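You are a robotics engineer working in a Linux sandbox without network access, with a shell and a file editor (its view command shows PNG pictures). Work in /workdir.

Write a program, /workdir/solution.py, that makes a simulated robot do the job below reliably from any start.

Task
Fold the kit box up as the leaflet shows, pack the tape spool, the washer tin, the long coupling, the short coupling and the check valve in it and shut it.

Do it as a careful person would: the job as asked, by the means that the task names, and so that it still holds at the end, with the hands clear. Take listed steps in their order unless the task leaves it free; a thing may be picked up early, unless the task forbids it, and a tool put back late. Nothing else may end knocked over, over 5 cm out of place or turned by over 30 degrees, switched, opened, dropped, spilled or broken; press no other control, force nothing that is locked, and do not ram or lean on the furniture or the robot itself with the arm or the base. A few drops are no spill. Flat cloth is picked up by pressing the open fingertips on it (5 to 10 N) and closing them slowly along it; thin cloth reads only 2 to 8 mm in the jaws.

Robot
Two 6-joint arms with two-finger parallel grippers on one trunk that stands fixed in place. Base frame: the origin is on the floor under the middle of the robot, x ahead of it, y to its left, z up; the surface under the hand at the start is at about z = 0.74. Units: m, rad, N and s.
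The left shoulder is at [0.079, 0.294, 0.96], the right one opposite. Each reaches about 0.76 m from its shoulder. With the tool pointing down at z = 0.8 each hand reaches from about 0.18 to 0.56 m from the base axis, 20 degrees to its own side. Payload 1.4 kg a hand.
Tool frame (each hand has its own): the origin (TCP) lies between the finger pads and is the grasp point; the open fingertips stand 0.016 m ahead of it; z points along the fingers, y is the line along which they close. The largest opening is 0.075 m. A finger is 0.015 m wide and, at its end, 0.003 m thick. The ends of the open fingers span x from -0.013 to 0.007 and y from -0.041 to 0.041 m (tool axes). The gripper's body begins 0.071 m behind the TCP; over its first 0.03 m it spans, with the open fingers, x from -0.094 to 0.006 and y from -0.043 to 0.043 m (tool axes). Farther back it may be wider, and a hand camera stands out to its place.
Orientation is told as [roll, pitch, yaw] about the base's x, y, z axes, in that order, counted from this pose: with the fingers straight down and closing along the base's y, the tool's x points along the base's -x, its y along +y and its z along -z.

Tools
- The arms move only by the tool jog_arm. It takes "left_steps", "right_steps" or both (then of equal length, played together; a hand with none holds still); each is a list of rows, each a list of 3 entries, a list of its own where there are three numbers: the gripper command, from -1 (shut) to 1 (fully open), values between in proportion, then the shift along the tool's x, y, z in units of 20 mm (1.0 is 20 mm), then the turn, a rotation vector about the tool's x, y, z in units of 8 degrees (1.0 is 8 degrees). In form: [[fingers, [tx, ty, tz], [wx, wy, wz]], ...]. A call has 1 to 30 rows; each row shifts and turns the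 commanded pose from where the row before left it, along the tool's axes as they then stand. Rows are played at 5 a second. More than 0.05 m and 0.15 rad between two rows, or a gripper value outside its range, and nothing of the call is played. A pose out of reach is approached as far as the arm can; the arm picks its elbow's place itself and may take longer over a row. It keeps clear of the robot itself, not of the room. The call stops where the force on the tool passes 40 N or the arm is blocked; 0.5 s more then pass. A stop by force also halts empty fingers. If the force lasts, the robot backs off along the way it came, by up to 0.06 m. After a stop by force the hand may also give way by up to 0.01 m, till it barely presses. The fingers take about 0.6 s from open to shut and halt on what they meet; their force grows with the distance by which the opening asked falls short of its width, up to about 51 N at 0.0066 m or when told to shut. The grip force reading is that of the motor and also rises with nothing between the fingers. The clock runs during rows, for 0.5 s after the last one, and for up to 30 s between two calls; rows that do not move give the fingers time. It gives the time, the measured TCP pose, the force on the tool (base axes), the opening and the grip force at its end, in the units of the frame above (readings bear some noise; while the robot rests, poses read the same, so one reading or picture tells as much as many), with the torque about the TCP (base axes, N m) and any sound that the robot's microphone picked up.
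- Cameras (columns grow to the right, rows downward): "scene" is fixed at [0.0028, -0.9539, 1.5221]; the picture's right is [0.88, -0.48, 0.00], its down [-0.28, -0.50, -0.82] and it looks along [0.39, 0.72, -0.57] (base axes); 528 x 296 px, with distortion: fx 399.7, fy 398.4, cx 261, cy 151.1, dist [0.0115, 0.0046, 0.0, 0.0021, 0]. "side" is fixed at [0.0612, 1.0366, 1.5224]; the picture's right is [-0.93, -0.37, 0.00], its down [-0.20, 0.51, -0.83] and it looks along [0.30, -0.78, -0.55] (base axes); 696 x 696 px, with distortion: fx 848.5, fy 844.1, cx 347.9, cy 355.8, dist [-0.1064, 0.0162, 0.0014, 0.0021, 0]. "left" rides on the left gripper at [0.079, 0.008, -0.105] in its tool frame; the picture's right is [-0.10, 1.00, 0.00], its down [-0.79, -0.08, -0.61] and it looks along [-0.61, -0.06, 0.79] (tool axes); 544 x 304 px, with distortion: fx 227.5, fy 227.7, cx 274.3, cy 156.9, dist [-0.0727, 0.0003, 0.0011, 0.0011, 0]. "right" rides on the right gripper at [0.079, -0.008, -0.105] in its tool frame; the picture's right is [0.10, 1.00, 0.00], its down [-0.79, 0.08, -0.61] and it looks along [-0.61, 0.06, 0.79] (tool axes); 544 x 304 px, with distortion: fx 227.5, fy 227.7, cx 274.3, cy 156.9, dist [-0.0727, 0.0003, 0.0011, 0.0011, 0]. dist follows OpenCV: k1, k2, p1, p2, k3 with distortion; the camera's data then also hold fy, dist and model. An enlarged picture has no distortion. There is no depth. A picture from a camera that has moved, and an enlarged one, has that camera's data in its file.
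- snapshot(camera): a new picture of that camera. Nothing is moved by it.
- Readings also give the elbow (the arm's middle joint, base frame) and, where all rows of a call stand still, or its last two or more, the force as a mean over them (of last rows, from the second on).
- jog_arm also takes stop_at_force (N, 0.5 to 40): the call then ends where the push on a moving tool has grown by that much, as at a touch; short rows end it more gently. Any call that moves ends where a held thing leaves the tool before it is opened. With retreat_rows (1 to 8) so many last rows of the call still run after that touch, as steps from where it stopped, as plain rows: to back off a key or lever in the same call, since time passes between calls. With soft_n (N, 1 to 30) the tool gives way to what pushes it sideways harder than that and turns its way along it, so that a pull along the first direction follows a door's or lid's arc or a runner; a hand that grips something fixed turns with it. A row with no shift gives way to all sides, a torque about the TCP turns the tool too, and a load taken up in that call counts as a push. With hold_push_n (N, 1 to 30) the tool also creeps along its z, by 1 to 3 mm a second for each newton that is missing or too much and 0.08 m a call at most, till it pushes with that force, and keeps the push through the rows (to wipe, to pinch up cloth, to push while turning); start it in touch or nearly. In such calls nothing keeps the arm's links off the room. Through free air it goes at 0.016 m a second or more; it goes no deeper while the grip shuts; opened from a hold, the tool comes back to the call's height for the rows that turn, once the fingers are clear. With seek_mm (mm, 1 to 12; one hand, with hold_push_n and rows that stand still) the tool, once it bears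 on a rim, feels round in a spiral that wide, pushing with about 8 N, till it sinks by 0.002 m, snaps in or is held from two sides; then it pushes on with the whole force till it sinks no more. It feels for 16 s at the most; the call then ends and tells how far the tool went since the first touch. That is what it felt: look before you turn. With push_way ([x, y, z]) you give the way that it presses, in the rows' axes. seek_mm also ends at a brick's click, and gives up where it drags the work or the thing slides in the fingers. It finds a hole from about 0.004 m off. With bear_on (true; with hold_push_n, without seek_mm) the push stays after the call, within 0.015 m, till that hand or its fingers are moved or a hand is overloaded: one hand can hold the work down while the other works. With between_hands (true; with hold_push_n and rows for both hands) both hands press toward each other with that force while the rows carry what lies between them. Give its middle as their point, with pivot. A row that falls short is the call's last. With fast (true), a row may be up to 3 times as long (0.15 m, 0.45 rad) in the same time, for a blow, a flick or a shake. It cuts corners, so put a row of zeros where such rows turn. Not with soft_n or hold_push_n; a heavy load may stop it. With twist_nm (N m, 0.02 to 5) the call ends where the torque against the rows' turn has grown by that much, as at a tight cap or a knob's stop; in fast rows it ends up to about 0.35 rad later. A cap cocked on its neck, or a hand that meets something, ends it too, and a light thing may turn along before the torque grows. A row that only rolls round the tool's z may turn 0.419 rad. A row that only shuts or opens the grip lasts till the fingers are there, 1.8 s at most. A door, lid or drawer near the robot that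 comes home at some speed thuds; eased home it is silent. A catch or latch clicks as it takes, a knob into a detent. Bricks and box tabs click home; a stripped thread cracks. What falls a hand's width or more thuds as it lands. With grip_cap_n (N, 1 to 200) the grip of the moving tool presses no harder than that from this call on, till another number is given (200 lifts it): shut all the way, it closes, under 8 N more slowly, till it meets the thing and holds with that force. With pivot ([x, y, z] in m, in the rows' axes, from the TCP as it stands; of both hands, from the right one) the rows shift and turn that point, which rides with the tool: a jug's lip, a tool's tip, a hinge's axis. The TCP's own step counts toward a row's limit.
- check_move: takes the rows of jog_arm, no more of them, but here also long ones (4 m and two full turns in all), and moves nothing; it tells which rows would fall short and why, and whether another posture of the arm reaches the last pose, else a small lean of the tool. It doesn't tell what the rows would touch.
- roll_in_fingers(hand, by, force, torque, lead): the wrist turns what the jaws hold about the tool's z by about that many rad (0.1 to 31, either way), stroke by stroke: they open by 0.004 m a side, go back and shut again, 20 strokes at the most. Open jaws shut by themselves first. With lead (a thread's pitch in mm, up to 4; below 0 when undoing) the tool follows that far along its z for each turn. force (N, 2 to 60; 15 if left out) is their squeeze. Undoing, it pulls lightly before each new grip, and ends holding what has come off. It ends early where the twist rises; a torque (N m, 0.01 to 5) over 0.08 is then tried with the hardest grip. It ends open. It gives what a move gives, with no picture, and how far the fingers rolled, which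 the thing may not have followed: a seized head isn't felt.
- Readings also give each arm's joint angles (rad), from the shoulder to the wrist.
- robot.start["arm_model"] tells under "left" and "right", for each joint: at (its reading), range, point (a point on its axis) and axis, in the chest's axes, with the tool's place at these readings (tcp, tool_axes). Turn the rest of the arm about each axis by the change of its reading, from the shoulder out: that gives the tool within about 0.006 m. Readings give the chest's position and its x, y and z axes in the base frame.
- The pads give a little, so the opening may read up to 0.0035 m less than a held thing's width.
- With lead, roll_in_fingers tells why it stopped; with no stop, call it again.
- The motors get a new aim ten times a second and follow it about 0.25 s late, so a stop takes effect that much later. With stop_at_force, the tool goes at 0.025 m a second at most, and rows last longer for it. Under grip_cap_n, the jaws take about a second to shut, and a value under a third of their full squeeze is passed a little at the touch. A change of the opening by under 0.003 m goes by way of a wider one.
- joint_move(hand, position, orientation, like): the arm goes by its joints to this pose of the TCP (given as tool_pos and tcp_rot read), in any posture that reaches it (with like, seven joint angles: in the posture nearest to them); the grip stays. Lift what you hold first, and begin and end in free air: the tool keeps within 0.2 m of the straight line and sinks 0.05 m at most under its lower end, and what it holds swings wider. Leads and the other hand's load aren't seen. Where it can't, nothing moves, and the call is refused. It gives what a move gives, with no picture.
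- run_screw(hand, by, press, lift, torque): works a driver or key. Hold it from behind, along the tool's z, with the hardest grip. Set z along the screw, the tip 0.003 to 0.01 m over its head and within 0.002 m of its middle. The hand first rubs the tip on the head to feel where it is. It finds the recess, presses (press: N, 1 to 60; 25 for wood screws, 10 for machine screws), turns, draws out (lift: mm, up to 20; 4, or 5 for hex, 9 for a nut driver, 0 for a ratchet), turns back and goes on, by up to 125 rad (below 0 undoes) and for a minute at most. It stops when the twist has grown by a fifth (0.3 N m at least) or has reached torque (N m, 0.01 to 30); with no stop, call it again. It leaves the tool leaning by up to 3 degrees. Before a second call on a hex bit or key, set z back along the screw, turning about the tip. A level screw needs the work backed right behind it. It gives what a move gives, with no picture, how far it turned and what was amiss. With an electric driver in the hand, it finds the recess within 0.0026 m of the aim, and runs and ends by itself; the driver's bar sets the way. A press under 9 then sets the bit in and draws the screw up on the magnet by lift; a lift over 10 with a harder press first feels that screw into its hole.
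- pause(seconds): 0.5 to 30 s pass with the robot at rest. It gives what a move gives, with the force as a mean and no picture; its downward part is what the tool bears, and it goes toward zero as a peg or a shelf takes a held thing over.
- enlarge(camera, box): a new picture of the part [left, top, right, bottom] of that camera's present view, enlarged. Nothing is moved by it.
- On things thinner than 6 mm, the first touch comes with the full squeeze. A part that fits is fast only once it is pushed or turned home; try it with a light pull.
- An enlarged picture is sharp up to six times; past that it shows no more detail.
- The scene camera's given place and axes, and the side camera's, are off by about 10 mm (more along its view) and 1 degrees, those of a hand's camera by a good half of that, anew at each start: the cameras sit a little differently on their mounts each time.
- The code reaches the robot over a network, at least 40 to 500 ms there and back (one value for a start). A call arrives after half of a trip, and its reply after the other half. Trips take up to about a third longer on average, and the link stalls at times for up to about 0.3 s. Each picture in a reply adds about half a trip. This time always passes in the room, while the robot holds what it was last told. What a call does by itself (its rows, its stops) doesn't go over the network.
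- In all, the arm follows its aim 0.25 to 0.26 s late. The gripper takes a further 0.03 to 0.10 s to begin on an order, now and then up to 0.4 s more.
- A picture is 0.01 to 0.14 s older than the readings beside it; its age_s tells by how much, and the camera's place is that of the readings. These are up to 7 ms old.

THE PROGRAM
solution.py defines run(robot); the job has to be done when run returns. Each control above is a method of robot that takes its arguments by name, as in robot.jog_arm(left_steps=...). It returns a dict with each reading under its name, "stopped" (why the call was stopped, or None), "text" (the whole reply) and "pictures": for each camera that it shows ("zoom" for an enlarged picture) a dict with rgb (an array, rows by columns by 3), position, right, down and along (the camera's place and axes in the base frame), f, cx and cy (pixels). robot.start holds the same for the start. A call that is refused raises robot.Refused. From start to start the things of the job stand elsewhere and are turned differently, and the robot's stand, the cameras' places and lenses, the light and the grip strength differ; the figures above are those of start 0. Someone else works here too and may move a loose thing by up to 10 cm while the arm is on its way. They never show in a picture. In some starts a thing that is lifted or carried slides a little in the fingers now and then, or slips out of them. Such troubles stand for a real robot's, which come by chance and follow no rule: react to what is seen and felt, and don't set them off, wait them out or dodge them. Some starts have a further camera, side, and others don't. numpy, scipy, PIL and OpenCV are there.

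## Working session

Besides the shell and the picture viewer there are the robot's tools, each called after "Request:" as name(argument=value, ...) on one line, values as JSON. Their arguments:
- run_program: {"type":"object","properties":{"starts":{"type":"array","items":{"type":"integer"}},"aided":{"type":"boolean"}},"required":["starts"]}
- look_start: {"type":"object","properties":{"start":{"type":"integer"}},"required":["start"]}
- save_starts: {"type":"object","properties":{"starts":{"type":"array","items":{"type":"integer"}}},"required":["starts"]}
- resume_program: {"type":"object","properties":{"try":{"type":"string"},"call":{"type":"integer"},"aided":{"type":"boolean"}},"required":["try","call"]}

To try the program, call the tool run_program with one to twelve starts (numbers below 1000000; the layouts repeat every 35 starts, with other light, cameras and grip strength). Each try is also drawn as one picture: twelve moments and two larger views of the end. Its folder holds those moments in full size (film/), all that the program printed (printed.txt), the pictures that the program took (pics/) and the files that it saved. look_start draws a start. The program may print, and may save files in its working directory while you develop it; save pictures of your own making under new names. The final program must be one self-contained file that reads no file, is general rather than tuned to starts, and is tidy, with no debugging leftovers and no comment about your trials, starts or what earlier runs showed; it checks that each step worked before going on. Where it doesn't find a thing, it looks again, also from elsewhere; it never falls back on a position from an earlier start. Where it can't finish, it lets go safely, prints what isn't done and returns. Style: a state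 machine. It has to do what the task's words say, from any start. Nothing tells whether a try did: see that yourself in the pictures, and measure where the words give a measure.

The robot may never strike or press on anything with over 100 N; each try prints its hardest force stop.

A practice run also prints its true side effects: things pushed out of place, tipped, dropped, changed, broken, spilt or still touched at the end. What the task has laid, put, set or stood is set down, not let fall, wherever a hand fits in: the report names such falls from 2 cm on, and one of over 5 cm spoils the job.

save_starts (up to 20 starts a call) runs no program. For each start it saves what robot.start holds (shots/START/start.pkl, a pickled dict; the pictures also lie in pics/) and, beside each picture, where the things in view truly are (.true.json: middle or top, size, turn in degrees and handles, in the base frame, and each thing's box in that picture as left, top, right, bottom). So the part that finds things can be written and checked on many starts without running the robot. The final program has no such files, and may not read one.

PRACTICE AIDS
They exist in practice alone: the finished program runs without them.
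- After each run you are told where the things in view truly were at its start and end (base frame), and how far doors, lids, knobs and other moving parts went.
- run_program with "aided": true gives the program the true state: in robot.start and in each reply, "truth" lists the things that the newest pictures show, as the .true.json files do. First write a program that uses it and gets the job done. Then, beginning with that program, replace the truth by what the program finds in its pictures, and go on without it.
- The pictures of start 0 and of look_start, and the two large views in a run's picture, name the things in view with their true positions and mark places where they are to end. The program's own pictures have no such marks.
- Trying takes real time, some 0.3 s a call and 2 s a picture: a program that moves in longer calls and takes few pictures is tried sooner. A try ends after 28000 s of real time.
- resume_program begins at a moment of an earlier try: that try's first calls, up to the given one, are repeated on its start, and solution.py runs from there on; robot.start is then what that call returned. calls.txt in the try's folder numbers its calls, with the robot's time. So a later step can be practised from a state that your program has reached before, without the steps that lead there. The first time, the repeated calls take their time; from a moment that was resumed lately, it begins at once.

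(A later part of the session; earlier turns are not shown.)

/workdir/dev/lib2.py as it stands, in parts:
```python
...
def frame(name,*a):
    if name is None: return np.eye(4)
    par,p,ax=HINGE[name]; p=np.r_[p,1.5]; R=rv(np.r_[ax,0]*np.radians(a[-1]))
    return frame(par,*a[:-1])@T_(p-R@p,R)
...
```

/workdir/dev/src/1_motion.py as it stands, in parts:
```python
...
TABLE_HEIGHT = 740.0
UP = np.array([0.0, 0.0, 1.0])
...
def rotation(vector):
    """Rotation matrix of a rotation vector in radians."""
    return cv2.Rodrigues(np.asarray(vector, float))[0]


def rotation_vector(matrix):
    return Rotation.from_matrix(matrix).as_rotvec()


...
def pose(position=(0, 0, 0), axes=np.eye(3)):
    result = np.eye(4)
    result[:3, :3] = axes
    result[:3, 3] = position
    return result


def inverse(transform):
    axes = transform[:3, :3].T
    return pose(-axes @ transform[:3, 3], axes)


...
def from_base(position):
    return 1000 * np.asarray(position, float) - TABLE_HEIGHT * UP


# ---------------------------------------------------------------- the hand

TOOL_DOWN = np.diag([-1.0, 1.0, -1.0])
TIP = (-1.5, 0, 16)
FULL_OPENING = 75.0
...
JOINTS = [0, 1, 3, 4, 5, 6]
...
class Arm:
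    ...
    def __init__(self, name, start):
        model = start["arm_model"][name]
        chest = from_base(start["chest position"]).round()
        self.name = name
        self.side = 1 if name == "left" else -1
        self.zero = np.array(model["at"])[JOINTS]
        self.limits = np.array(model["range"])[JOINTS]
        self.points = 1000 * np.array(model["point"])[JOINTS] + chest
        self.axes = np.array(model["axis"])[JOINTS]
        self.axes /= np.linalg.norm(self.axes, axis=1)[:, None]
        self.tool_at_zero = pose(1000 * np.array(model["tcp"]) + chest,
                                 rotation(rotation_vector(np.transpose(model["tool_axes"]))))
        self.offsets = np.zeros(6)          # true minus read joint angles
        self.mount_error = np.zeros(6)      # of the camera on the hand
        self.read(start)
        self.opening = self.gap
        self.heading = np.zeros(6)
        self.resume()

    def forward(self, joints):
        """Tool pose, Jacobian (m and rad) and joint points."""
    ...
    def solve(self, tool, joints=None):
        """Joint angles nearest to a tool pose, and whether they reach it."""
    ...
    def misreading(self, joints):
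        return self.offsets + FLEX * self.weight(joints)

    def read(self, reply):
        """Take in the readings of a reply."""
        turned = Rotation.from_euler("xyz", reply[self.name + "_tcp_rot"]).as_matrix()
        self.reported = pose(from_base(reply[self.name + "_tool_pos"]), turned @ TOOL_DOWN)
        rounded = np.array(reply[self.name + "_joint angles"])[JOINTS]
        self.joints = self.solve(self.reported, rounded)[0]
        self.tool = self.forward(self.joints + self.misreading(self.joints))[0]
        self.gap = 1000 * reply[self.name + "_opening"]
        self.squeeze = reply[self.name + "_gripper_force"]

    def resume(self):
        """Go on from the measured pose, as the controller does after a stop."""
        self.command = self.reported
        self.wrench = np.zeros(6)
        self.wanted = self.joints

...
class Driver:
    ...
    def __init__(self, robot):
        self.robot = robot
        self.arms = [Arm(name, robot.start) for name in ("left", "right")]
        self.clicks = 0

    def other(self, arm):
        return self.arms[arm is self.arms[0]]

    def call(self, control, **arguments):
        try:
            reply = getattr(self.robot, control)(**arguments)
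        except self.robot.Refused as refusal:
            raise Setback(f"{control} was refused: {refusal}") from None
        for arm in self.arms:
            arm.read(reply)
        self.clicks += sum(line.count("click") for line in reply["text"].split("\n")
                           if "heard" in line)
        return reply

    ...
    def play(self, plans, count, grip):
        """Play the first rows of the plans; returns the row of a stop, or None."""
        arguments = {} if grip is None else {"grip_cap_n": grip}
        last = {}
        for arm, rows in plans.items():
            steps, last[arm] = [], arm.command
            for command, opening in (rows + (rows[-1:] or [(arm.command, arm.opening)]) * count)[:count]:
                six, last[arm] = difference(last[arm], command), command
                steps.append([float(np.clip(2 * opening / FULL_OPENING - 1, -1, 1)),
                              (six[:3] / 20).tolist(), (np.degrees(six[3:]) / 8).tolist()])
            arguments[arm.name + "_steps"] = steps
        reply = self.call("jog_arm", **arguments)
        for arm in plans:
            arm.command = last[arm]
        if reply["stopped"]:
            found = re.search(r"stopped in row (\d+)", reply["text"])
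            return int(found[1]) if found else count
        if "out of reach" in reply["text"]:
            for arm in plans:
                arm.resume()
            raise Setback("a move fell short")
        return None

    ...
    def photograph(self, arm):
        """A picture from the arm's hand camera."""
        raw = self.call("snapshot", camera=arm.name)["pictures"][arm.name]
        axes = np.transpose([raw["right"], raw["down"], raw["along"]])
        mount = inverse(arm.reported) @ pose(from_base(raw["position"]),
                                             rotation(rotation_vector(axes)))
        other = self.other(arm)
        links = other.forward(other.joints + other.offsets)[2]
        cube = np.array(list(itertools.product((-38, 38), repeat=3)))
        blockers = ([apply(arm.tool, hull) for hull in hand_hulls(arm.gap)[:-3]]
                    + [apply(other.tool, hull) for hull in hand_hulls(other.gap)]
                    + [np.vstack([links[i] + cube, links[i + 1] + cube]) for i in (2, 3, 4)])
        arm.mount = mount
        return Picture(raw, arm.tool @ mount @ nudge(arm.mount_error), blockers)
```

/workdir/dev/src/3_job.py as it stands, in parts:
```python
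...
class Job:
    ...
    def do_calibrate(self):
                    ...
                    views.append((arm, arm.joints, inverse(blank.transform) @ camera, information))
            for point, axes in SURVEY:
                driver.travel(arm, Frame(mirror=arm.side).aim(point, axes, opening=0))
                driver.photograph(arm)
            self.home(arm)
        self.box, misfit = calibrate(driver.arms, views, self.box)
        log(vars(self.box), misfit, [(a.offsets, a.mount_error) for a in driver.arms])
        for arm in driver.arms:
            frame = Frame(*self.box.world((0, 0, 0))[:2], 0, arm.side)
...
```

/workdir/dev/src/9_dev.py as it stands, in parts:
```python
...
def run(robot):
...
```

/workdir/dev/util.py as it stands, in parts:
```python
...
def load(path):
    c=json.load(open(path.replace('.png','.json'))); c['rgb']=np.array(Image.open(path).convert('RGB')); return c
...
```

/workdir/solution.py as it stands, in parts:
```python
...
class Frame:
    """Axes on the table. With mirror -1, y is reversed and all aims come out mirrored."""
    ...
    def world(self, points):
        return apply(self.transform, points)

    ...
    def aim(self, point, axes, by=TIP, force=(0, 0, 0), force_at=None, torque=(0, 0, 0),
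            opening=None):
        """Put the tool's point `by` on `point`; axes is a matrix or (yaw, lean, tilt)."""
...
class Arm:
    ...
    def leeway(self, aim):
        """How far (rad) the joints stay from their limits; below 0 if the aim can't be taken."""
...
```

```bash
            for axes in ((-10, 10, 0), (-90, 5, 10)):
                driver.travel(arm, frame.aim((0, 0, 60), axes))
                driver.move({arm: [frame.aim((0, 0, 10), axes)]})
                for f in (4, 10, 20, 4):
                    driver.move({arm: [frame.aim((0, 0, 1), axes, force=(0, 0, -f))] * 2}, 4)
                    log('touch', arm.name, axes, f, frame.local(apply(arm.tool, TIP)).round(1))
                    if f == 20: driver.photograph(arm)
                driver.move({arm: [frame.aim((0, 0, 80), axes, opening=75)]})
            driver.photograph(arm)
            self.home(arm)
        return None


def run(robot):
    job = Job(robot)
    job.do_calibrate()
E
cat > 9_dev.py <<'E'


# ======================= development harness (not in the final file)
import pickle, base64, io, time, traceback
np.set_printoptions(precision=3, suppress=True, linewidth=200)
LOGF = open('log.txt', 'w')
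def log(*a): print(*a, file=LOGF, flush=True)
class _P(pickle.Pickler):
    def persistent_id(s, o):
        if isinstance(o, Recorder): return 'ROBOT'
        return o.__name__ if isinstance(o, type) and globals().get(o.__name__) is o and o.__module__ == Arm.__module__ else None
class _U(pickle.Unpickler):
    def persistent_load(s, n): return globals().get(n)
def dumps(o):
    f = io.BytesIO(); _P(f).dump(o); return f.getvalue()
def loads(b): return _U(io.BytesIO(b)).load()
REC = dict(calls=[], pics=[], fits=[]); TRUTH = {}
class Recorder:
    def __init__(s, robot):
        s.robot = robot; s.start = robot.start; s.Refused = robot.Refused; s.n = 0; s.job = None; s.clock = 0
        for t in robot.start.get('truth') or []: TRUTH[t['name']] = t
    def __getattr__(s, name):
        def f(**k):
            r = getattr(s.robot, name)(**k); s.n += 1; s.clock = r.get('clock', 0)
            for t in r.get('truth') or []: TRUTH[t['name']] = t
            x = [l for l in r['text'].split('\n') if not l.startswith(('left_', 'right_', 'chest', 'clock')) and 'allow a turn' not in l and 'stops so far' not in l]
            if x and name == 'jog_arm': log('   TEXT', s.n, [l[:170] for l in x])
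            arms = {a.name: dict(wanted=a.wanted, heading=a.heading, wrench=a.wrench, command=a.command) for a in s.job.driver.arms} if s.job else None
            REC['calls'].append(dict(name=name, args=k, arms=arms, r={a: b for a, b in r.items() if a not in ('pictures', 'truth')}))
            return r
        return f
_init = Picture.__init__
def _rec_init(s, raw, camera, blockers):
    _init(s, raw, camera, blockers); s.index = len(REC['pics'])
    REC['pics'].append(dict(raw={k: v for k, v in raw.items() if k != 'rgb'}, camera=camera, blockers=blockers, truth=dict(TRUTH), call=len(REC['calls']) - 1))
Picture.__init__ = _rec_init
def run(robot):
    global ROBOT
    ROBOT = Recorder(robot); t0 = time.time()
    REC['start'] = {k: v for k, v in robot.start.items() if k != 'pictures'}
    try:
        job = ROBOT.job = Job(ROBOT)
        job.do_calibrate()
    except Exception: log(traceback.format_exc()); print('EXC')
    finally:
        log('real', t0, time.time()); REC['job'] = job; open('rec.pkl', 'wb').write(dumps(REC))
E
cd /workdir; cat dev/src/[1239]_*.py > solution.py; cat > /tmp/t.py <<'E'
import os,pickle,time; os.chdir('/tmp'); exec(open('/workdir/solution.py').read())
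for n in (0,2,7,14,17):
    st=pickle.load(open(f'/workdir/shots/{n}/start.pkl','rb'))
    class R:
        start=st; Refused=KeyError
        def snapshot(s,camera): return st
    job=Job(R())
    for arm in job.driver.arms:
        t=time.time(); p=job.driver.photograph(arm); g=search_blank(p); t1=time.time()
        print(n,arm.name,[(b.x,b.y,b.yaw,b.mirror,round(locate_camera(p,b)[2],2)) for b in g],round(t1-t,2),round(time.time()-t1,2))
    print([[None if a is None else a.tool[:3,3].round().astype(int).tolist() for a in [job.view_of(arm,np.array([450,0,0]),v[:3],v[3]) for v in VIEW_ATTITUDES]] for arm in job.driver.arms][0], [round(arm.leeway(Frame(mirror=arm.side).aim(*s)),2) for s in SURVEY]) if n==0 else 0
E
python3 /tmp/t.py 2>&1 | sed 's/np.int64//g;s/np.float64//g'
```

```text
0 left [((435), (-10), -2, 1, (0.98)), ((440), (115), -2, -1, (0.39))] 0.24 0.15
0 right [((455), (0), -2, 1, (0.99)), ((455), (125), -2, -1, (0.41))] 0.18 0.14
[[346, 48, 237], [375, 84, 235], [415, 110, 225], [472, 122, 165], [387, 36, 172], None, [362, 88, 165], [407, 101, 175], [318, 0, 172], [351, 126, 152], [383, -19, 194], [406, 34, 154]] [(0.27), (0.8), (0.31), (0.7)]
2 left [((525), (30), -30, 1, (0.96)), ((590), (140), -34, -1, (0.42))] 0.18 0.14
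2 right [((495), (30), -38, 1, (0.94)), ((575), (130), -38, -1, (0.46))] 0.18 0.14
7 left [((545), (-160), 14, 1, (0.59)), ((520), (-30), 10, -1, (0.99))] 0.18 0.18
7 right [((485), (5), -86, 1, (0.03)), ((610), (25), -86, -1, (0.03))] 0.18 0.17
14 left [((465), (-105), -10, 1, (0.54)), ((490), (20), -6, -1, (0.98))] 0.19 0.15
14 right [((485), (-100), -6, 1, (0.46)), ((505), (25), -10, -1, (0.96))] 0.19 0.15
17 left [((200), (-235), -54, 1, (0.66)), ((310), (-165), -54, -1, (1.0))] 0.23 0.14
17 right [((205), (-270), -54, 1, (0.43)), ((310), (-200), -54, -1, (0.99))] 0.22 0.18
```

Request:
run_program(starts=[13,7,17,10], aided=true)

```text
start 13: the program ran to its end; ended at 10 s after 4 calls; force stops 0; side effects: none; picture: runs/060_start13/film.png
truly, at the start (base frame, m): kit box middle [0.398, -0.116, 0.741], turned 0.0 degrees; tape spool middle [0.275, 0.282, 0.748], turned 92.0 degrees; kit box inside top [0.398, -0.114, 0.743], turned 0.0 degrees; washer tin middle [0.341, 0.249, 0.75], turned -176.0 degrees; long coupling middle [0.299, -0.309, 0.761], turned 121.0 degrees; short coupling middle [0.243, -0.447, 0.754], turned 141.0 degrees; check valve middle [0.304, -0.366, 0.752], turned -172.0 degrees; kit box left front ear middle [0.28, -0.217, 0.741], turned to 0.0 degrees (shut 90.0, open 0.0); kit box inner wall middle [0.397, -0.275, 0.741], turned to 0.0 degrees (shut 90.0, open 0.0); kit box wall top middle [0.397, -0.247, 0.741], turned to 0.0 degrees (shut 90.0, open 0.0); kit box front wall middle [0.397, -0.218, 0.741], turned to 0.0 degrees (shut 90.0, open 0.0); kit box left side middle [0.281, -0.115, 0.741], turned to -0.0 degrees (shut 90.0, open 0.0); kit box right front ear middle [0.515, -0.219, 0.741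], turned to -0.0 degrees (shut 90.0, open 0.0); kit box lid flap middle [0.4, 0.176, 0.741], turned to 0.0 degrees (shut 90.0, open 0.0); kit box right side middle [0.515, -0.116, 0.742], turned to -0.0 degrees (shut 90.0, open 0.0); kit box left back ear middle [0.282, -0.013, 0.741], turned to 0.0 degrees (shut 90.0, open 0.0)
truly, at the end (base frame, m): kit box middle [0.398, -0.116, 0.741], turned 0.0 degrees; tape spool middle [0.275, 0.282, 0.748], turned 92.0 degrees; kit box inside top [0.398, -0.114, 0.743], turned 0.0 degrees; washer tin middle [0.341, 0.249, 0.75], turned -176.0 degrees; long coupling middle [0.299, -0.309, 0.761], turned 121.0 degrees; short coupling middle [0.243, -0.447, 0.754], turned 141.0 degrees; check valve middle [0.304, -0.366, 0.752], turned -172.0 degrees; kit box inner wall middle [0.397, -0.275, 0.741], turned to 0.0 degrees (shut 90.0, open 0.0); kit box wall top middle [0.397, -0.247, 0.741], turned to 0.0 degrees (shut 90.0, open 0.0); kit box left front ear middle [0.28, -0.217, 0.741], turned to 0.0 degrees (shut 90.0, open 0.0); kit box front wall middle [0.397, -0.218, 0.741], turned to 0.0 degrees (shut 90.0, open 0.0); kit box left lid wing middle [0.293, 0.087, 0.741], turned to 0.0 degrees (shut 90.0, open 0.0); kit box left back ear middle [0.282, -0.013, 0.741], turned to 0.0 degrees (shut 90.0, open 0.0); kit box lid middle [0.399, 0.084, 0.741], turned to 0.0 degrees (shut 90.0, open 0.0); kit box back wall middle [0.399, -0.013, 0.741], turned to -0.0 degrees (shut 90.0, open 0.0); kit box lid flap middle [0.4, 0.176, 0.741], turned to 0.0 degrees (shut 90.0, open 0.0)
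truly, parts that move: kit box left front ear turns from 90 (shut) to 0 (open) degrees: 0 at the start, 0 to 0 on the way, 0 at the end; kit box inner wall turns from 90 (shut) to 0 (open) degrees: 0 at the start, 0 to 0 on the way, 0 at the end; kit box wall top turns from 90 (shut) to 0 (open) degrees: 0 at the start, 0 to 0 on the way, 0 at the end; kit box front wall turns from 90 (shut) to 0 (open) degrees: 0 at the start, 0 to 0 on the way, 0 at the end; kit box left side turns from 90 (shut) to 0 (open) degrees: -0 at the start, -0 to -0 on the way, -0 at the end; kit box right front ear turns from 90 (shut) to 0 (open) degrees: -0 at the start, -0 to -0 on the way, -0 at the end; kit box lid flap turns from 90 (shut) to 0 (open) degrees: 0 at the start, 0 to 0 on the way, 0 at the end; kit box right side turns from 90 (shut) to 0 (open) degrees: -0 at the start, -0 to -0 on the way, -0 at the end
EXC

start 7: the program ran to its end; ended at 8 s after 4 calls; force stops 0; side effects: none; picture: runs/060_start7/film.png
truly, at the start (base frame, m): kit box middle [0.48, -0.018, 0.741], turned -177.0 degrees; tape spool middle [0.6, 0.238, 0.748], turned 68.0 degrees; kit box inside top [0.481, -0.019, 0.743], turned -177.0 degrees; washer tin middle [0.388, 0.226, 0.75], turned 156.0 degrees; long coupling middle [0.457, -0.527, 0.761], turned 88.0 degrees; short coupling middle [0.377, -0.417, 0.754], turned -55.0 degrees; check valve middle [0.566, -0.394, 0.752], turned -9.0 degrees; kit box right lid wing middle [0.386, -0.226, 0.741], turned to 0.0 degrees (shut 90.0, open 0.0); kit box right back ear middle [0.37, -0.126, 0.741], turned to 0.0 degrees (shut 90.0, open 0.0); kit box lid middle [0.492, -0.217, 0.741], turned to 0.0 degrees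 (shut 90.0, open 0.0); kit box back wall middle [0.487, -0.12, 0.741], turned to -0.0 degrees (shut 90.0, open 0.0); kit box right side middle [0.363, -0.025, 0.741], turned to 0.0 degrees (shut 90.0, open 0.0); kit box lid flap middle [0.498, -0.309, 0.741], turned to 0.0 degrees (shut 90.0, open 0.0); kit box left lid wing middle [0.599, -0.213, 0.741], turned to 0.0 degrees (shut 90.0, open 0.0); kit box right front ear middle [0.358, 0.078, 0.741], turned to -0.0 degrees (shut 90.0, open 0.0); kit box left back ear middle [0.603, -0.112, 0.741], turned to 0.0 degrees (shut 90.0, open 0.0)
truly, at the end (base frame, m): kit box middle [0.48, -0.018, 0.741], turned -177.0 degrees; tape spool middle [0.6, 0.238, 0.748], turned 68.0 degrees; kit box inside top [0.481, -0.019, 0.743], turned -177.0 degrees; washer tin middle [0.388, 0.226, 0.75], turned 156.0 degrees; long coupling middle [0.457, -0.527, 0.761], turned 88.0 degrees; short coupling middle [0.377, -0.417, 0.754], turned -55.0 degrees; check valve middle [0.566, -0.394, 0.752], turned -9.0 degrees; kit box right lid wing middle [0.386, -0.226, 0.741], turned to 0.0 degrees (shut 90.0, open 0.0); kit box right front ear middle [0.358, 0.078, 0.741], turned to -0.0 degrees (shut 90.0, open 0.0); kit box lid flap middle [0.498, -0.309, 0.741], turned to 0.0 degrees (shut 90.0, open 0.0); kit box right side middle [0.363, -0.025, 0.741], turned to 0.0 degrees (shut 90.0, open 0.0); kit box lid middle [0.492, -0.217, 0.741], turned to 0.0 degrees (shut 90.0, open 0.0); kit box right back ear middle [0.37, -0.126, 0.741], turned to 0.0 degrees (shut 90.0, open 0.0); kit box front wall middle [0.474, 0.084, 0.741], turned to -0.0 degrees (shut 90.0, open 0.0); kit box wall top middle [0.473, 0.113, 0.741], turned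 to -0.0 degrees (shut 90.0, open 0.0); kit box inner wall middle [0.471, 0.142, 0.741], turned to -0.0 degrees (shut 90.0, open 0.0)
truly, parts that move: kit box right lid wing turns from 90 (shut) to 0 (open) degrees: 0 at the start, 0 to 0 on the way, 0 at the end; kit box right back ear turns from 90 (shut) to 0 (open) degrees: 0 at the start, 0 to 0 on the way, 0 at the end; kit box lid turns from 90 (shut) to 0 (open) degrees: 0 at the start, 0 to 0 on the way, 0 at the end; kit box back wall turns from 90 (shut) to 0 (open) degrees: -0 at the start, -0 to -0 on the way, -0 at the end; kit box right side turns from 90 (shut) to 0 (open) degrees: 0 at the start, 0 to 0 on the way, 0 at the end; kit box lid flap turns from 90 (shut) to 0 (open) degrees: 0 at the start, 0 to 0 on the way, 0 at the end; kit box left lid wing turns from 90 (shut) to 0 (open) degrees: 0 at the start, 0 to 0 on the way, 0 at the end; kit box right front ear turns from 90 (shut) to 0 (open) degrees: -0 at the start, -0 to -0 on the way, -0 at the end
EXC

start 17: the program ran to its end; ended at 8 s after 4 calls; force stops 0; side effects: none; picture: runs/060_start17/film.png
truly, at the start (base frame, m): kit box middle [0.337, -0.185, 0.741], turned 128.0 degrees; tape spool middle [0.359, 0.258, 0.748], turned -23.0 degrees; kit box inside top [0.335, -0.186, 0.743], turned 128.0 degrees; washer tin middle [0.507, 0.221, 0.75], turned -70.0 degrees; long coupling middle [0.418, -0.51, 0.761], turned 155.0 degrees; short coupling middle [0.568, -0.358, 0.754], turned -92.0 degrees; check valve middle [0.257, -0.538, 0.752], turned -165.0 degrees; kit box lid middle [0.181, -0.309, 0.741], turned to -0.0 degrees (shut 90.0, open 0.0); kit box back wall middle [0.257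, -0.248, 0.741], turned to -0.0 degrees (shut 90.0, open 0.0); kit box left lid wing middle [0.244, -0.394, 0.741], turned to 0.0 degrees (shut 90.0, open 0.0); kit box left back ear middle [0.33, -0.34, 0.741], turned to 0.0 degrees (shut 90.0, open 0.0); kit box lid flap middle [0.108, -0.366, 0.741], turned to -0.0 degrees (shut 90.0, open 0.0); kit box right lid wing middle [0.112, -0.227, 0.741], turned to 0.0 degrees (shut 90.0, open 0.0); kit box right back ear middle [0.184, -0.157, 0.741], turned to 0.0 degrees (shut 90.0, open 0.0); kit box left side middle [0.41, -0.277, 0.741], turned to -0.0 degrees (shut 90.0, open 0.0); kit box right side middle [0.264, -0.093, 0.741], turned to 0.0 degrees (shut 90.0, open 0.0)
truly, at the end (base frame, m): kit box middle [0.337, -0.185, 0.741], turned 128.0 degrees; tape spool middle [0.359, 0.258, 0.748], turned -23.0 degrees; kit box inside top [0.335, -0.186, 0.743], turned 128.0 degrees; washer tin middle [0.507, 0.221, 0.75], turned -70.0 degrees; long coupling middle [0.418, -0.51, 0.761], turned 155.0 degrees; short coupling middle [0.568, -0.358, 0.754], turned -92.0 degrees; check valve middle [0.257, -0.538, 0.752], turned -165.0 degrees; kit box left back ear middle [0.33, -0.34, 0.741], turned to 0.0 degrees (shut 90.0, open 0.0); kit box left side middle [0.41, -0.277, 0.741], turned to -0.0 degrees (shut 90.0, open 0.0); kit box left lid wing middle [0.244, -0.394, 0.741], turned to 0.0 degrees (shut 90.0, open 0.0); kit box back wall middle [0.257, -0.248, 0.741], turned to -0.0 degrees (shut 90.0, open 0.0); kit box lid middle [0.181, -0.309, 0.741], turned to -0.0 degrees (shut 90.0, open 0.0); kit box right front ear middle [0.344, -0.03, 0.741], turned to -0.0 degrees (shut 90.0, open 0.0); kit box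 left front ear middle [0.49, -0.213, 0.741], turned to -0.0 degrees (shut 90.0, open 0.0); kit box right side middle [0.264, -0.093, 0.741], turned to 0.0 degrees (shut 90.0, open 0.0); kit box lid flap middle [0.108, -0.366, 0.741], turned to -0.0 degrees (shut 90.0, open 0.0)
truly, parts that move: kit box lid turns from 90 (shut) to 0 (open) degrees: -0 at the start, -0 to -0 on the way, -0 at the end; kit box back wall turns from 90 (shut) to 0 (open) degrees: -0 at the start, -0 to -0 on the way, -0 at the end; kit box left lid wing turns from 90 (shut) to 0 (open) degrees: 0 at the start, 0 to 0 on the way, 0 at the end; kit box left back ear turns from 90 (shut) to 0 (open) degrees: 0 at the start, 0 to 0 on the way, 0 at the end; kit box lid flap turns from 90 (shut) to 0 (open) degrees: -0 at the start, -0 to -0 on the way, -0 at the end; kit box right lid wing turns from 90 (shut) to 0 (open) degrees: 0 at the start, 0 to 0 on the way, 0 at the end; kit box right back ear turns from 90 (shut) to 0 (open) degrees: 0 at the start, 0 to 0 on the way, 0 at the end; kit box left side turns from 90 (shut) to 0 (open) degrees: -0 at the start, -0 to -0 on the way, -0 at the end
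EXC

start 10: the program ran to its end; ended at 10 s after 4 calls; force stops 0; side effects: none; picture: runs/060_start10/film.png
truly, at the start (base frame, m): kit box middle [0.486, -0.128, 0.741], turned 6.0 degrees; tape spool middle [0.432, 0.244, 0.748], turned 88.0 degrees; kit box inside top [0.486, -0.126, 0.743], turned 6.0 degrees; washer tin middle [0.752, 0.217, 0.75], turned -67.0 degrees; long coupling middle [0.338, -0.443, 0.761], turned 40.0 degrees; short coupling middle [0.314, -0.197, 0.754], turned -21.0 degrees; check valve middle [0.407, -0.378, 0.752], turned -154.0 degrees; kit box left front ear middle [0.38, -0.241, 0.741], turned to -0.0 degrees (shut 90.0, open 0.0); kit box inner wall middle [0.502, -0.286, 0.741], turned to -0.0 degrees (shut 90.0, open 0.0); kit box wall top middle [0.499, -0.258, 0.741], turned to -0.0 degrees (shut 90.0, open 0.0); kit box left lid wing middle [0.361, 0.064, 0.741], turned to 0.0 degrees (shut 90.0, open 0.0); kit box front wall middle [0.496, -0.229, 0.741], turned to -0.0 degrees (shut 90.0, open 0.0); kit box left back ear middle [0.36, -0.038, 0.741], turned to 0.0 degrees (shut 90.0, open 0.0); kit box left side middle [0.37, -0.139, 0.741], turned to 0.0 degrees (shut 90.0, open 0.0); kit box lid middle [0.467, 0.071, 0.741], turned to 0.0 degrees (shut 90.0, open 0.0); kit box back wall middle [0.476, -0.026, 0.741], turned to -0.0 degrees (shut 90.0, open 0.0)
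truly, at the end (base frame, m): kit box middle [0.486, -0.128, 0.741], turned 6.0 degrees; tape spool middle [0.432, 0.244, 0.748], turned 88.0 degrees; kit box inside top [0.486, -0.126, 0.743], turned 6.0 degrees; washer tin middle [0.752, 0.217, 0.75], turned -67.0 degrees; long coupling middle [0.338, -0.443, 0.761], turned 40.0 degrees; short coupling middle [0.314, -0.197, 0.754], turned -21.0 degrees; check valve middle [0.407, -0.378, 0.752], turned -154.0 degrees; kit box left front ear middle [0.38, -0.241, 0.741], turned to -0.0 degrees (shut 90.0, open 0.0); kit box left lid wing middle [0.361, 0.064, 0.741], turned to 0.0 degrees (shut 90.0, open 0.0); kit box left back ear middle [0.36, -0.038, 0.741], turned to 0.0 degrees (shut 90.0, open 0.0); kit box inner wall middle [0.502, -0.286, 0.741], turned to -0.0 degrees (shut 90.0, open 0.0); kit box wall top middle [0.499, -0.258, 0.741], turned to -0.0 degrees (shut 90.0, open 0.0); kit box left side middle [0.37, -0.139, 0.741], turned to 0.0 degrees (shut 90.0, open 0.0); kit box front wall middle [0.496, -0.229, 0.741], turned to -0.0 degrees (shut 90.0, open 0.0); kit box lid middle [0.467, 0.071, 0.741], turned to 0.0 degrees (shut 90.0, open 0.0); kit box back wall middle [0.476, -0.026, 0.741], turned to -0.0 degrees (shut 90.0, open 0.0)
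truly, parts that move: kit box left front ear turns from 90 (shut) to 0 (open) degrees: -0 at the start, -0 to -0 on the way, -0 at the end; kit box inner wall turns from 90 (shut) to 0 (open) degrees: -0 at the start, -0 to -0 on the way, -0 at the end; kit box wall top turns from 90 (shut) to 0 (open) degrees: -0 at the start, -0 to -0 on the way, -0 at the end; kit box left lid wing turns from 90 (shut) to 0 (open) degrees: 0 at the start, 0 to 0 on the way, 0 at the end; kit box front wall turns from 90 (shut) to 0 (open) degrees: -0 at the start, -0 to -0 on the way, -0 at the end; kit box left back ear turns from 90 (shut) to 0 (open) degrees: 0 at the start, 0 to 0 on the way, 0 at the end; kit box left side turns from 90 (shut) to 0 (open) degrees: 0 at the start, 0 to 0 on the way, 0 at the end; kit box lid turns from 90 (shut) to 0 (open) degrees: 0 at the start, 0 to 0 on the way, 0 at the end
EXC
```

```bash
cd /workdir; for d in $(ls -d runs/* | tail -4); do echo $d; sed 's/np.int64//g;s/np.float64//g' $d/log.txt | grep -v '^left\|^right' | cut -c1-420; grep '^left\|^right' $d/log.txt | sed 's/.*\[np.float64(//;s/), np.float64(/,/;s/)\]//' | tr '\n' ' '; echo; done
```

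```text
runs/060_start10
Traceback (most recent call last):
  File "solution.py", line 830, in run
    job.do_calibrate()
    ~~~~~~~~~~~~~~~~^^
  File "solution.py", line 757, in do_calibrate
    picture = driver.photograph(arm)
  File "solution.py", line 390, in photograph
    raw = self.call("snapshot", camera=arm.name)["pictures"][arm.name]
          ~~~~~~~~~^^^^^^^^^^^^^^^^^^^^^^^^^^^^^
  File "solution.py", line 308, in call
    arm.read(reply)
    ~~~~~~~~^^^^^^^
  File "solution.py", line 241, in read
    turned = Rotation.from_euler("xyz", reply[self.name + "_tcp_rot"]).as_matrix()
                                        ~~~~~^^^^^^^^^^^^^^^^^^^^^^^^
KeyError: 'left_tcp_rot'

real 1798058497.9432664 1798058502.9199991

runs/060_start13
Traceback (most recent call last):
  File "solution.py", line 830, in run
    job.do_calibrate()
    ~~~~~~~~~~~~~~~~^^
  File "solution.py", line 757, in do_calibrate
    picture = driver.photograph(arm)
  File "solution.py", line 390, in photograph
    raw = self.call("snapshot", camera=arm.name)["pictures"][arm.name]
          ~~~~~~~~~^^^^^^^^^^^^^^^^^^^^^^^^^^^^^
  File "solution.py", line 308, in call
    arm.read(reply)
    ~~~~~~~~^^^^^^^
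  File "solution.py", line 241, in read
    turned = Rotation.from_euler("xyz", reply[self.name + "_tcp_rot"]).as_matrix()
                                        ~~~~~^^^^^^^^^^^^^^^^^^^^^^^^
KeyError: 'left_tcp_rot'

real 1798058501.65205 1798058506.9803293

runs/060_start17
Traceback (most recent call last):
  File "solution.py", line 830, in run
    job.do_calibrate()
    ~~~~~~~~~~~~~~~~^^
  File "solution.py", line 757, in do_calibrate
    picture = driver.photograph(arm)
  File "solution.py", line 390, in photograph
    raw = self.call("snapshot", camera=arm.name)["pictures"][arm.name]
          ~~~~~~~~~^^^^^^^^^^^^^^^^^^^^^^^^^^^^^
  File "solution.py", line 308, in call
    arm.read(reply)
    ~~~~~~~~^^^^^^^
  File "solution.py", line 241, in read
    turned = Rotation.from_euler("xyz", reply[self.name + "_tcp_rot"]).as_matrix()
                                        ~~~~~^^^^^^^^^^^^^^^^^^^^^^^^
KeyError: 'left_tcp_rot'

real 1798058502.9425724 1798058508.1062202

runs/060_start7
Traceback (most recent call last):
  File "solution.py", line 830, in run
    job.do_calibrate()
    ~~~~~~~~~~~~~~~~^^
  File "solution.py", line 757, in do_calibrate
    picture = driver.photograph(arm)
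  File "solution.py", line 390, in photograph
    raw = self.call("snapshot", camera=arm.name)["pictures"][arm.name]
          ~~~~~~~~~^^^^^^^^^^^^^^^^^^^^^^^^^^^^^
  File "solution.py", line 308, in call
    arm.read(reply)
    ~~~~~~~~^^^^^^^
  File "solution.py", line 241, in read
    turned = Rotation.from_euler("xyz", reply[self.name + "_tcp_rot"]).as_matrix()
                                        ~~~~~^^^^^^^^^^^^^^^^^^^^^^^^
KeyError: 'left_tcp_rot'

real 1798058502.0481951 1798058506.830354
```

```bash
cd /workdir
python3 - <<'E'
p='dev/src/1_motion.py'; s=open(p).read()
s=s.replace('''    return 1000 * np.asarray(position, float) - TABLE_HEIGHT * UP
''','''    return 1000 * np.asarray(position, float) - TABLE_HEIGHT * UP


def camera_pose(raw):
    axes = np.transpose([raw["right"], raw["down"], raw["along"]])
    return pose(from_base(raw["position"]), rotation(rotation_vector(axes)))
''')
s=s.replace('''        self.read(start)
''','''        self.read(start)
        self.mount = inverse(self.reported) @ camera_pose(start["pictures"][name])
''')
a=s.index('        self.reported = pose(from_base(reply'); b=s.index('    def resume')
s=s[:a]+'''        self.joints = np.array(reply[self.name + "_joint angles"])[JOINTS]
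        self.report(pose(from_base(reply[self.name + "_tool_pos"]), turned @ TOOL_DOWN))
        self.gap = 1000 * reply[self.name + "_opening"]
        self.squeeze = reply[self.name + "_gripper_force"]

    def report(self, reported):
        """Work out the true tool pose from the one that the motors report."""
        self.reported = reported
        self.joints = self.solve(reported, self.joints)[0]
        self.tool = self.forward(self.joints + self.misreading(self.joints))[0]

'''+s[b:]
s=s.replace('''        for arm in self.arms:
            arm.read(reply)
        self.clicks''','''        self.clicks''')
s=s.replace('''        reply = self.call("jog_arm", **arguments)
''','''        reply = self.call("jog_arm", **arguments)
        for arm in self.arms:
            arm.read(reply)
''')
a=s.index('        axes = np.transpose([raw["right"], raw["down"], raw["along"]])\n        mount'); b=s.index('        other = self.other(arm)')
s=s[:a]+'        arm.report(camera_pose(raw) @ inverse(arm.mount))\n'+s[b:]
s=s.replace('        arm.mount = mount\n','').replace('arm.tool @ mount @','arm.tool @ arm.mount @')
open(p,'w').write(s)
E
cat dev/src/[1239]_*.py > solution.py
cat > /tmp/t.py <<'E'
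import os,pickle,time; os.chdir('/tmp'); exec(open('/workdir/solution.py').read())
st=pickle.load(open(f'/workdir/shots/0/start.pkl','rb'))
class R:
    start=st; Refused=ZeroDivisionError
    def snapshot(s,camera): return dict(pictures=st['pictures'],text='',stopped=None)
    def jog_arm(s,**k): return dict(st,text='clock')
run(R()); print(open('log.txt').read()[-900:])
d=pickle.load(open('/workdir/runs/006_start13/rec.pkl','rb')); print([e['r'].keys() for e in d['rec'] if e['kind']=='pic'][:1])
E
python3 /tmp/t.py
```

```text
EXC
0, ('ear', -1, 1): 0.0, ('side', 1): 0.0, ('wing', 1): 0.0, ('ear', 1, -1): 0.0, ('ear', 1, 1): 0.0}} [0.01  0.01  0.01  0.01  0.01  0.01  0.01  0.01  0.01  0.01  0.01  0.004 0.004 0.004 0.004 0.004 0.004 0.004 0.004 0.004 0.004] [(array([ 0.016,  0.012,  0.001, -0.046,  0.024,  0.009]), array([-1.033, -1.955,  1.728, -0.002,  0.001,  0.001])), (array([-0.003,  0.015,  0.002,  0.005, -0.005,  0.021]), array([ 0.95 ,  0.514,  0.253,  0.001, -0.001,  0.001]))]
touch left (-10, 10, 0) 4 [-90.2 186.9 189.4]
touch left (-10, 10, 0) 10 [-90.2 186.9 189.4]
touch left (-10, 10, 0) 20 [-90.2 186.9 189.4]
touch left (-10, 10, 0) 4 [-90.2 186.9 189.4]
Traceback (most recent call last):
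  File "<string>", line 837, in run
  File "<string>", line 780, in do_calibrate
  File "<string>", line 387, in travel
Setback: the left hand can't reach [453.  -6.  76.]

real 1798058788.3823102 1798058797.7276366

[dict_keys(['stopped', 'text', '2.12 times; it has an f, cx and cy of its own', 'truth'])]
```

```bash
cd /workdir; python3 - <<'E'
p='dev/src/3_job.py'; s=open(p).read()
s=s.replace("frame = Frame(*self.box.world((0, 0, 0))[:2], 0, arm.side)","frame = Frame(*min((self.box.world((x, y, 0))[:2] for x in (-55, 0, 55) for y in (-30, 30, 160, 230)), key=lambda p: np.hypot(*(p - (380, 50 * arm.side)))), 0, arm.side)")
s=s.replace("(-90, 5, 10)):\n","(-90, 12, -10)):\n                if arm.leeway(frame.aim((0, 0, 80), axes)) < 0.05: continue\n")
open(p,'w').write(s)
E
cat dev/src/[1239]_*.py > solution.py; python3 /tmp/t.py | tail -4
```

```text
touch right (-10, 10, 0) 4 [-38.2 139.5 189.3]
real 1798058807.1571593 1798058817.1145034

[dict_keys(['stopped', 'text', '2.12 times; it has an f, cx and cy of its own', 'truth'])]
```

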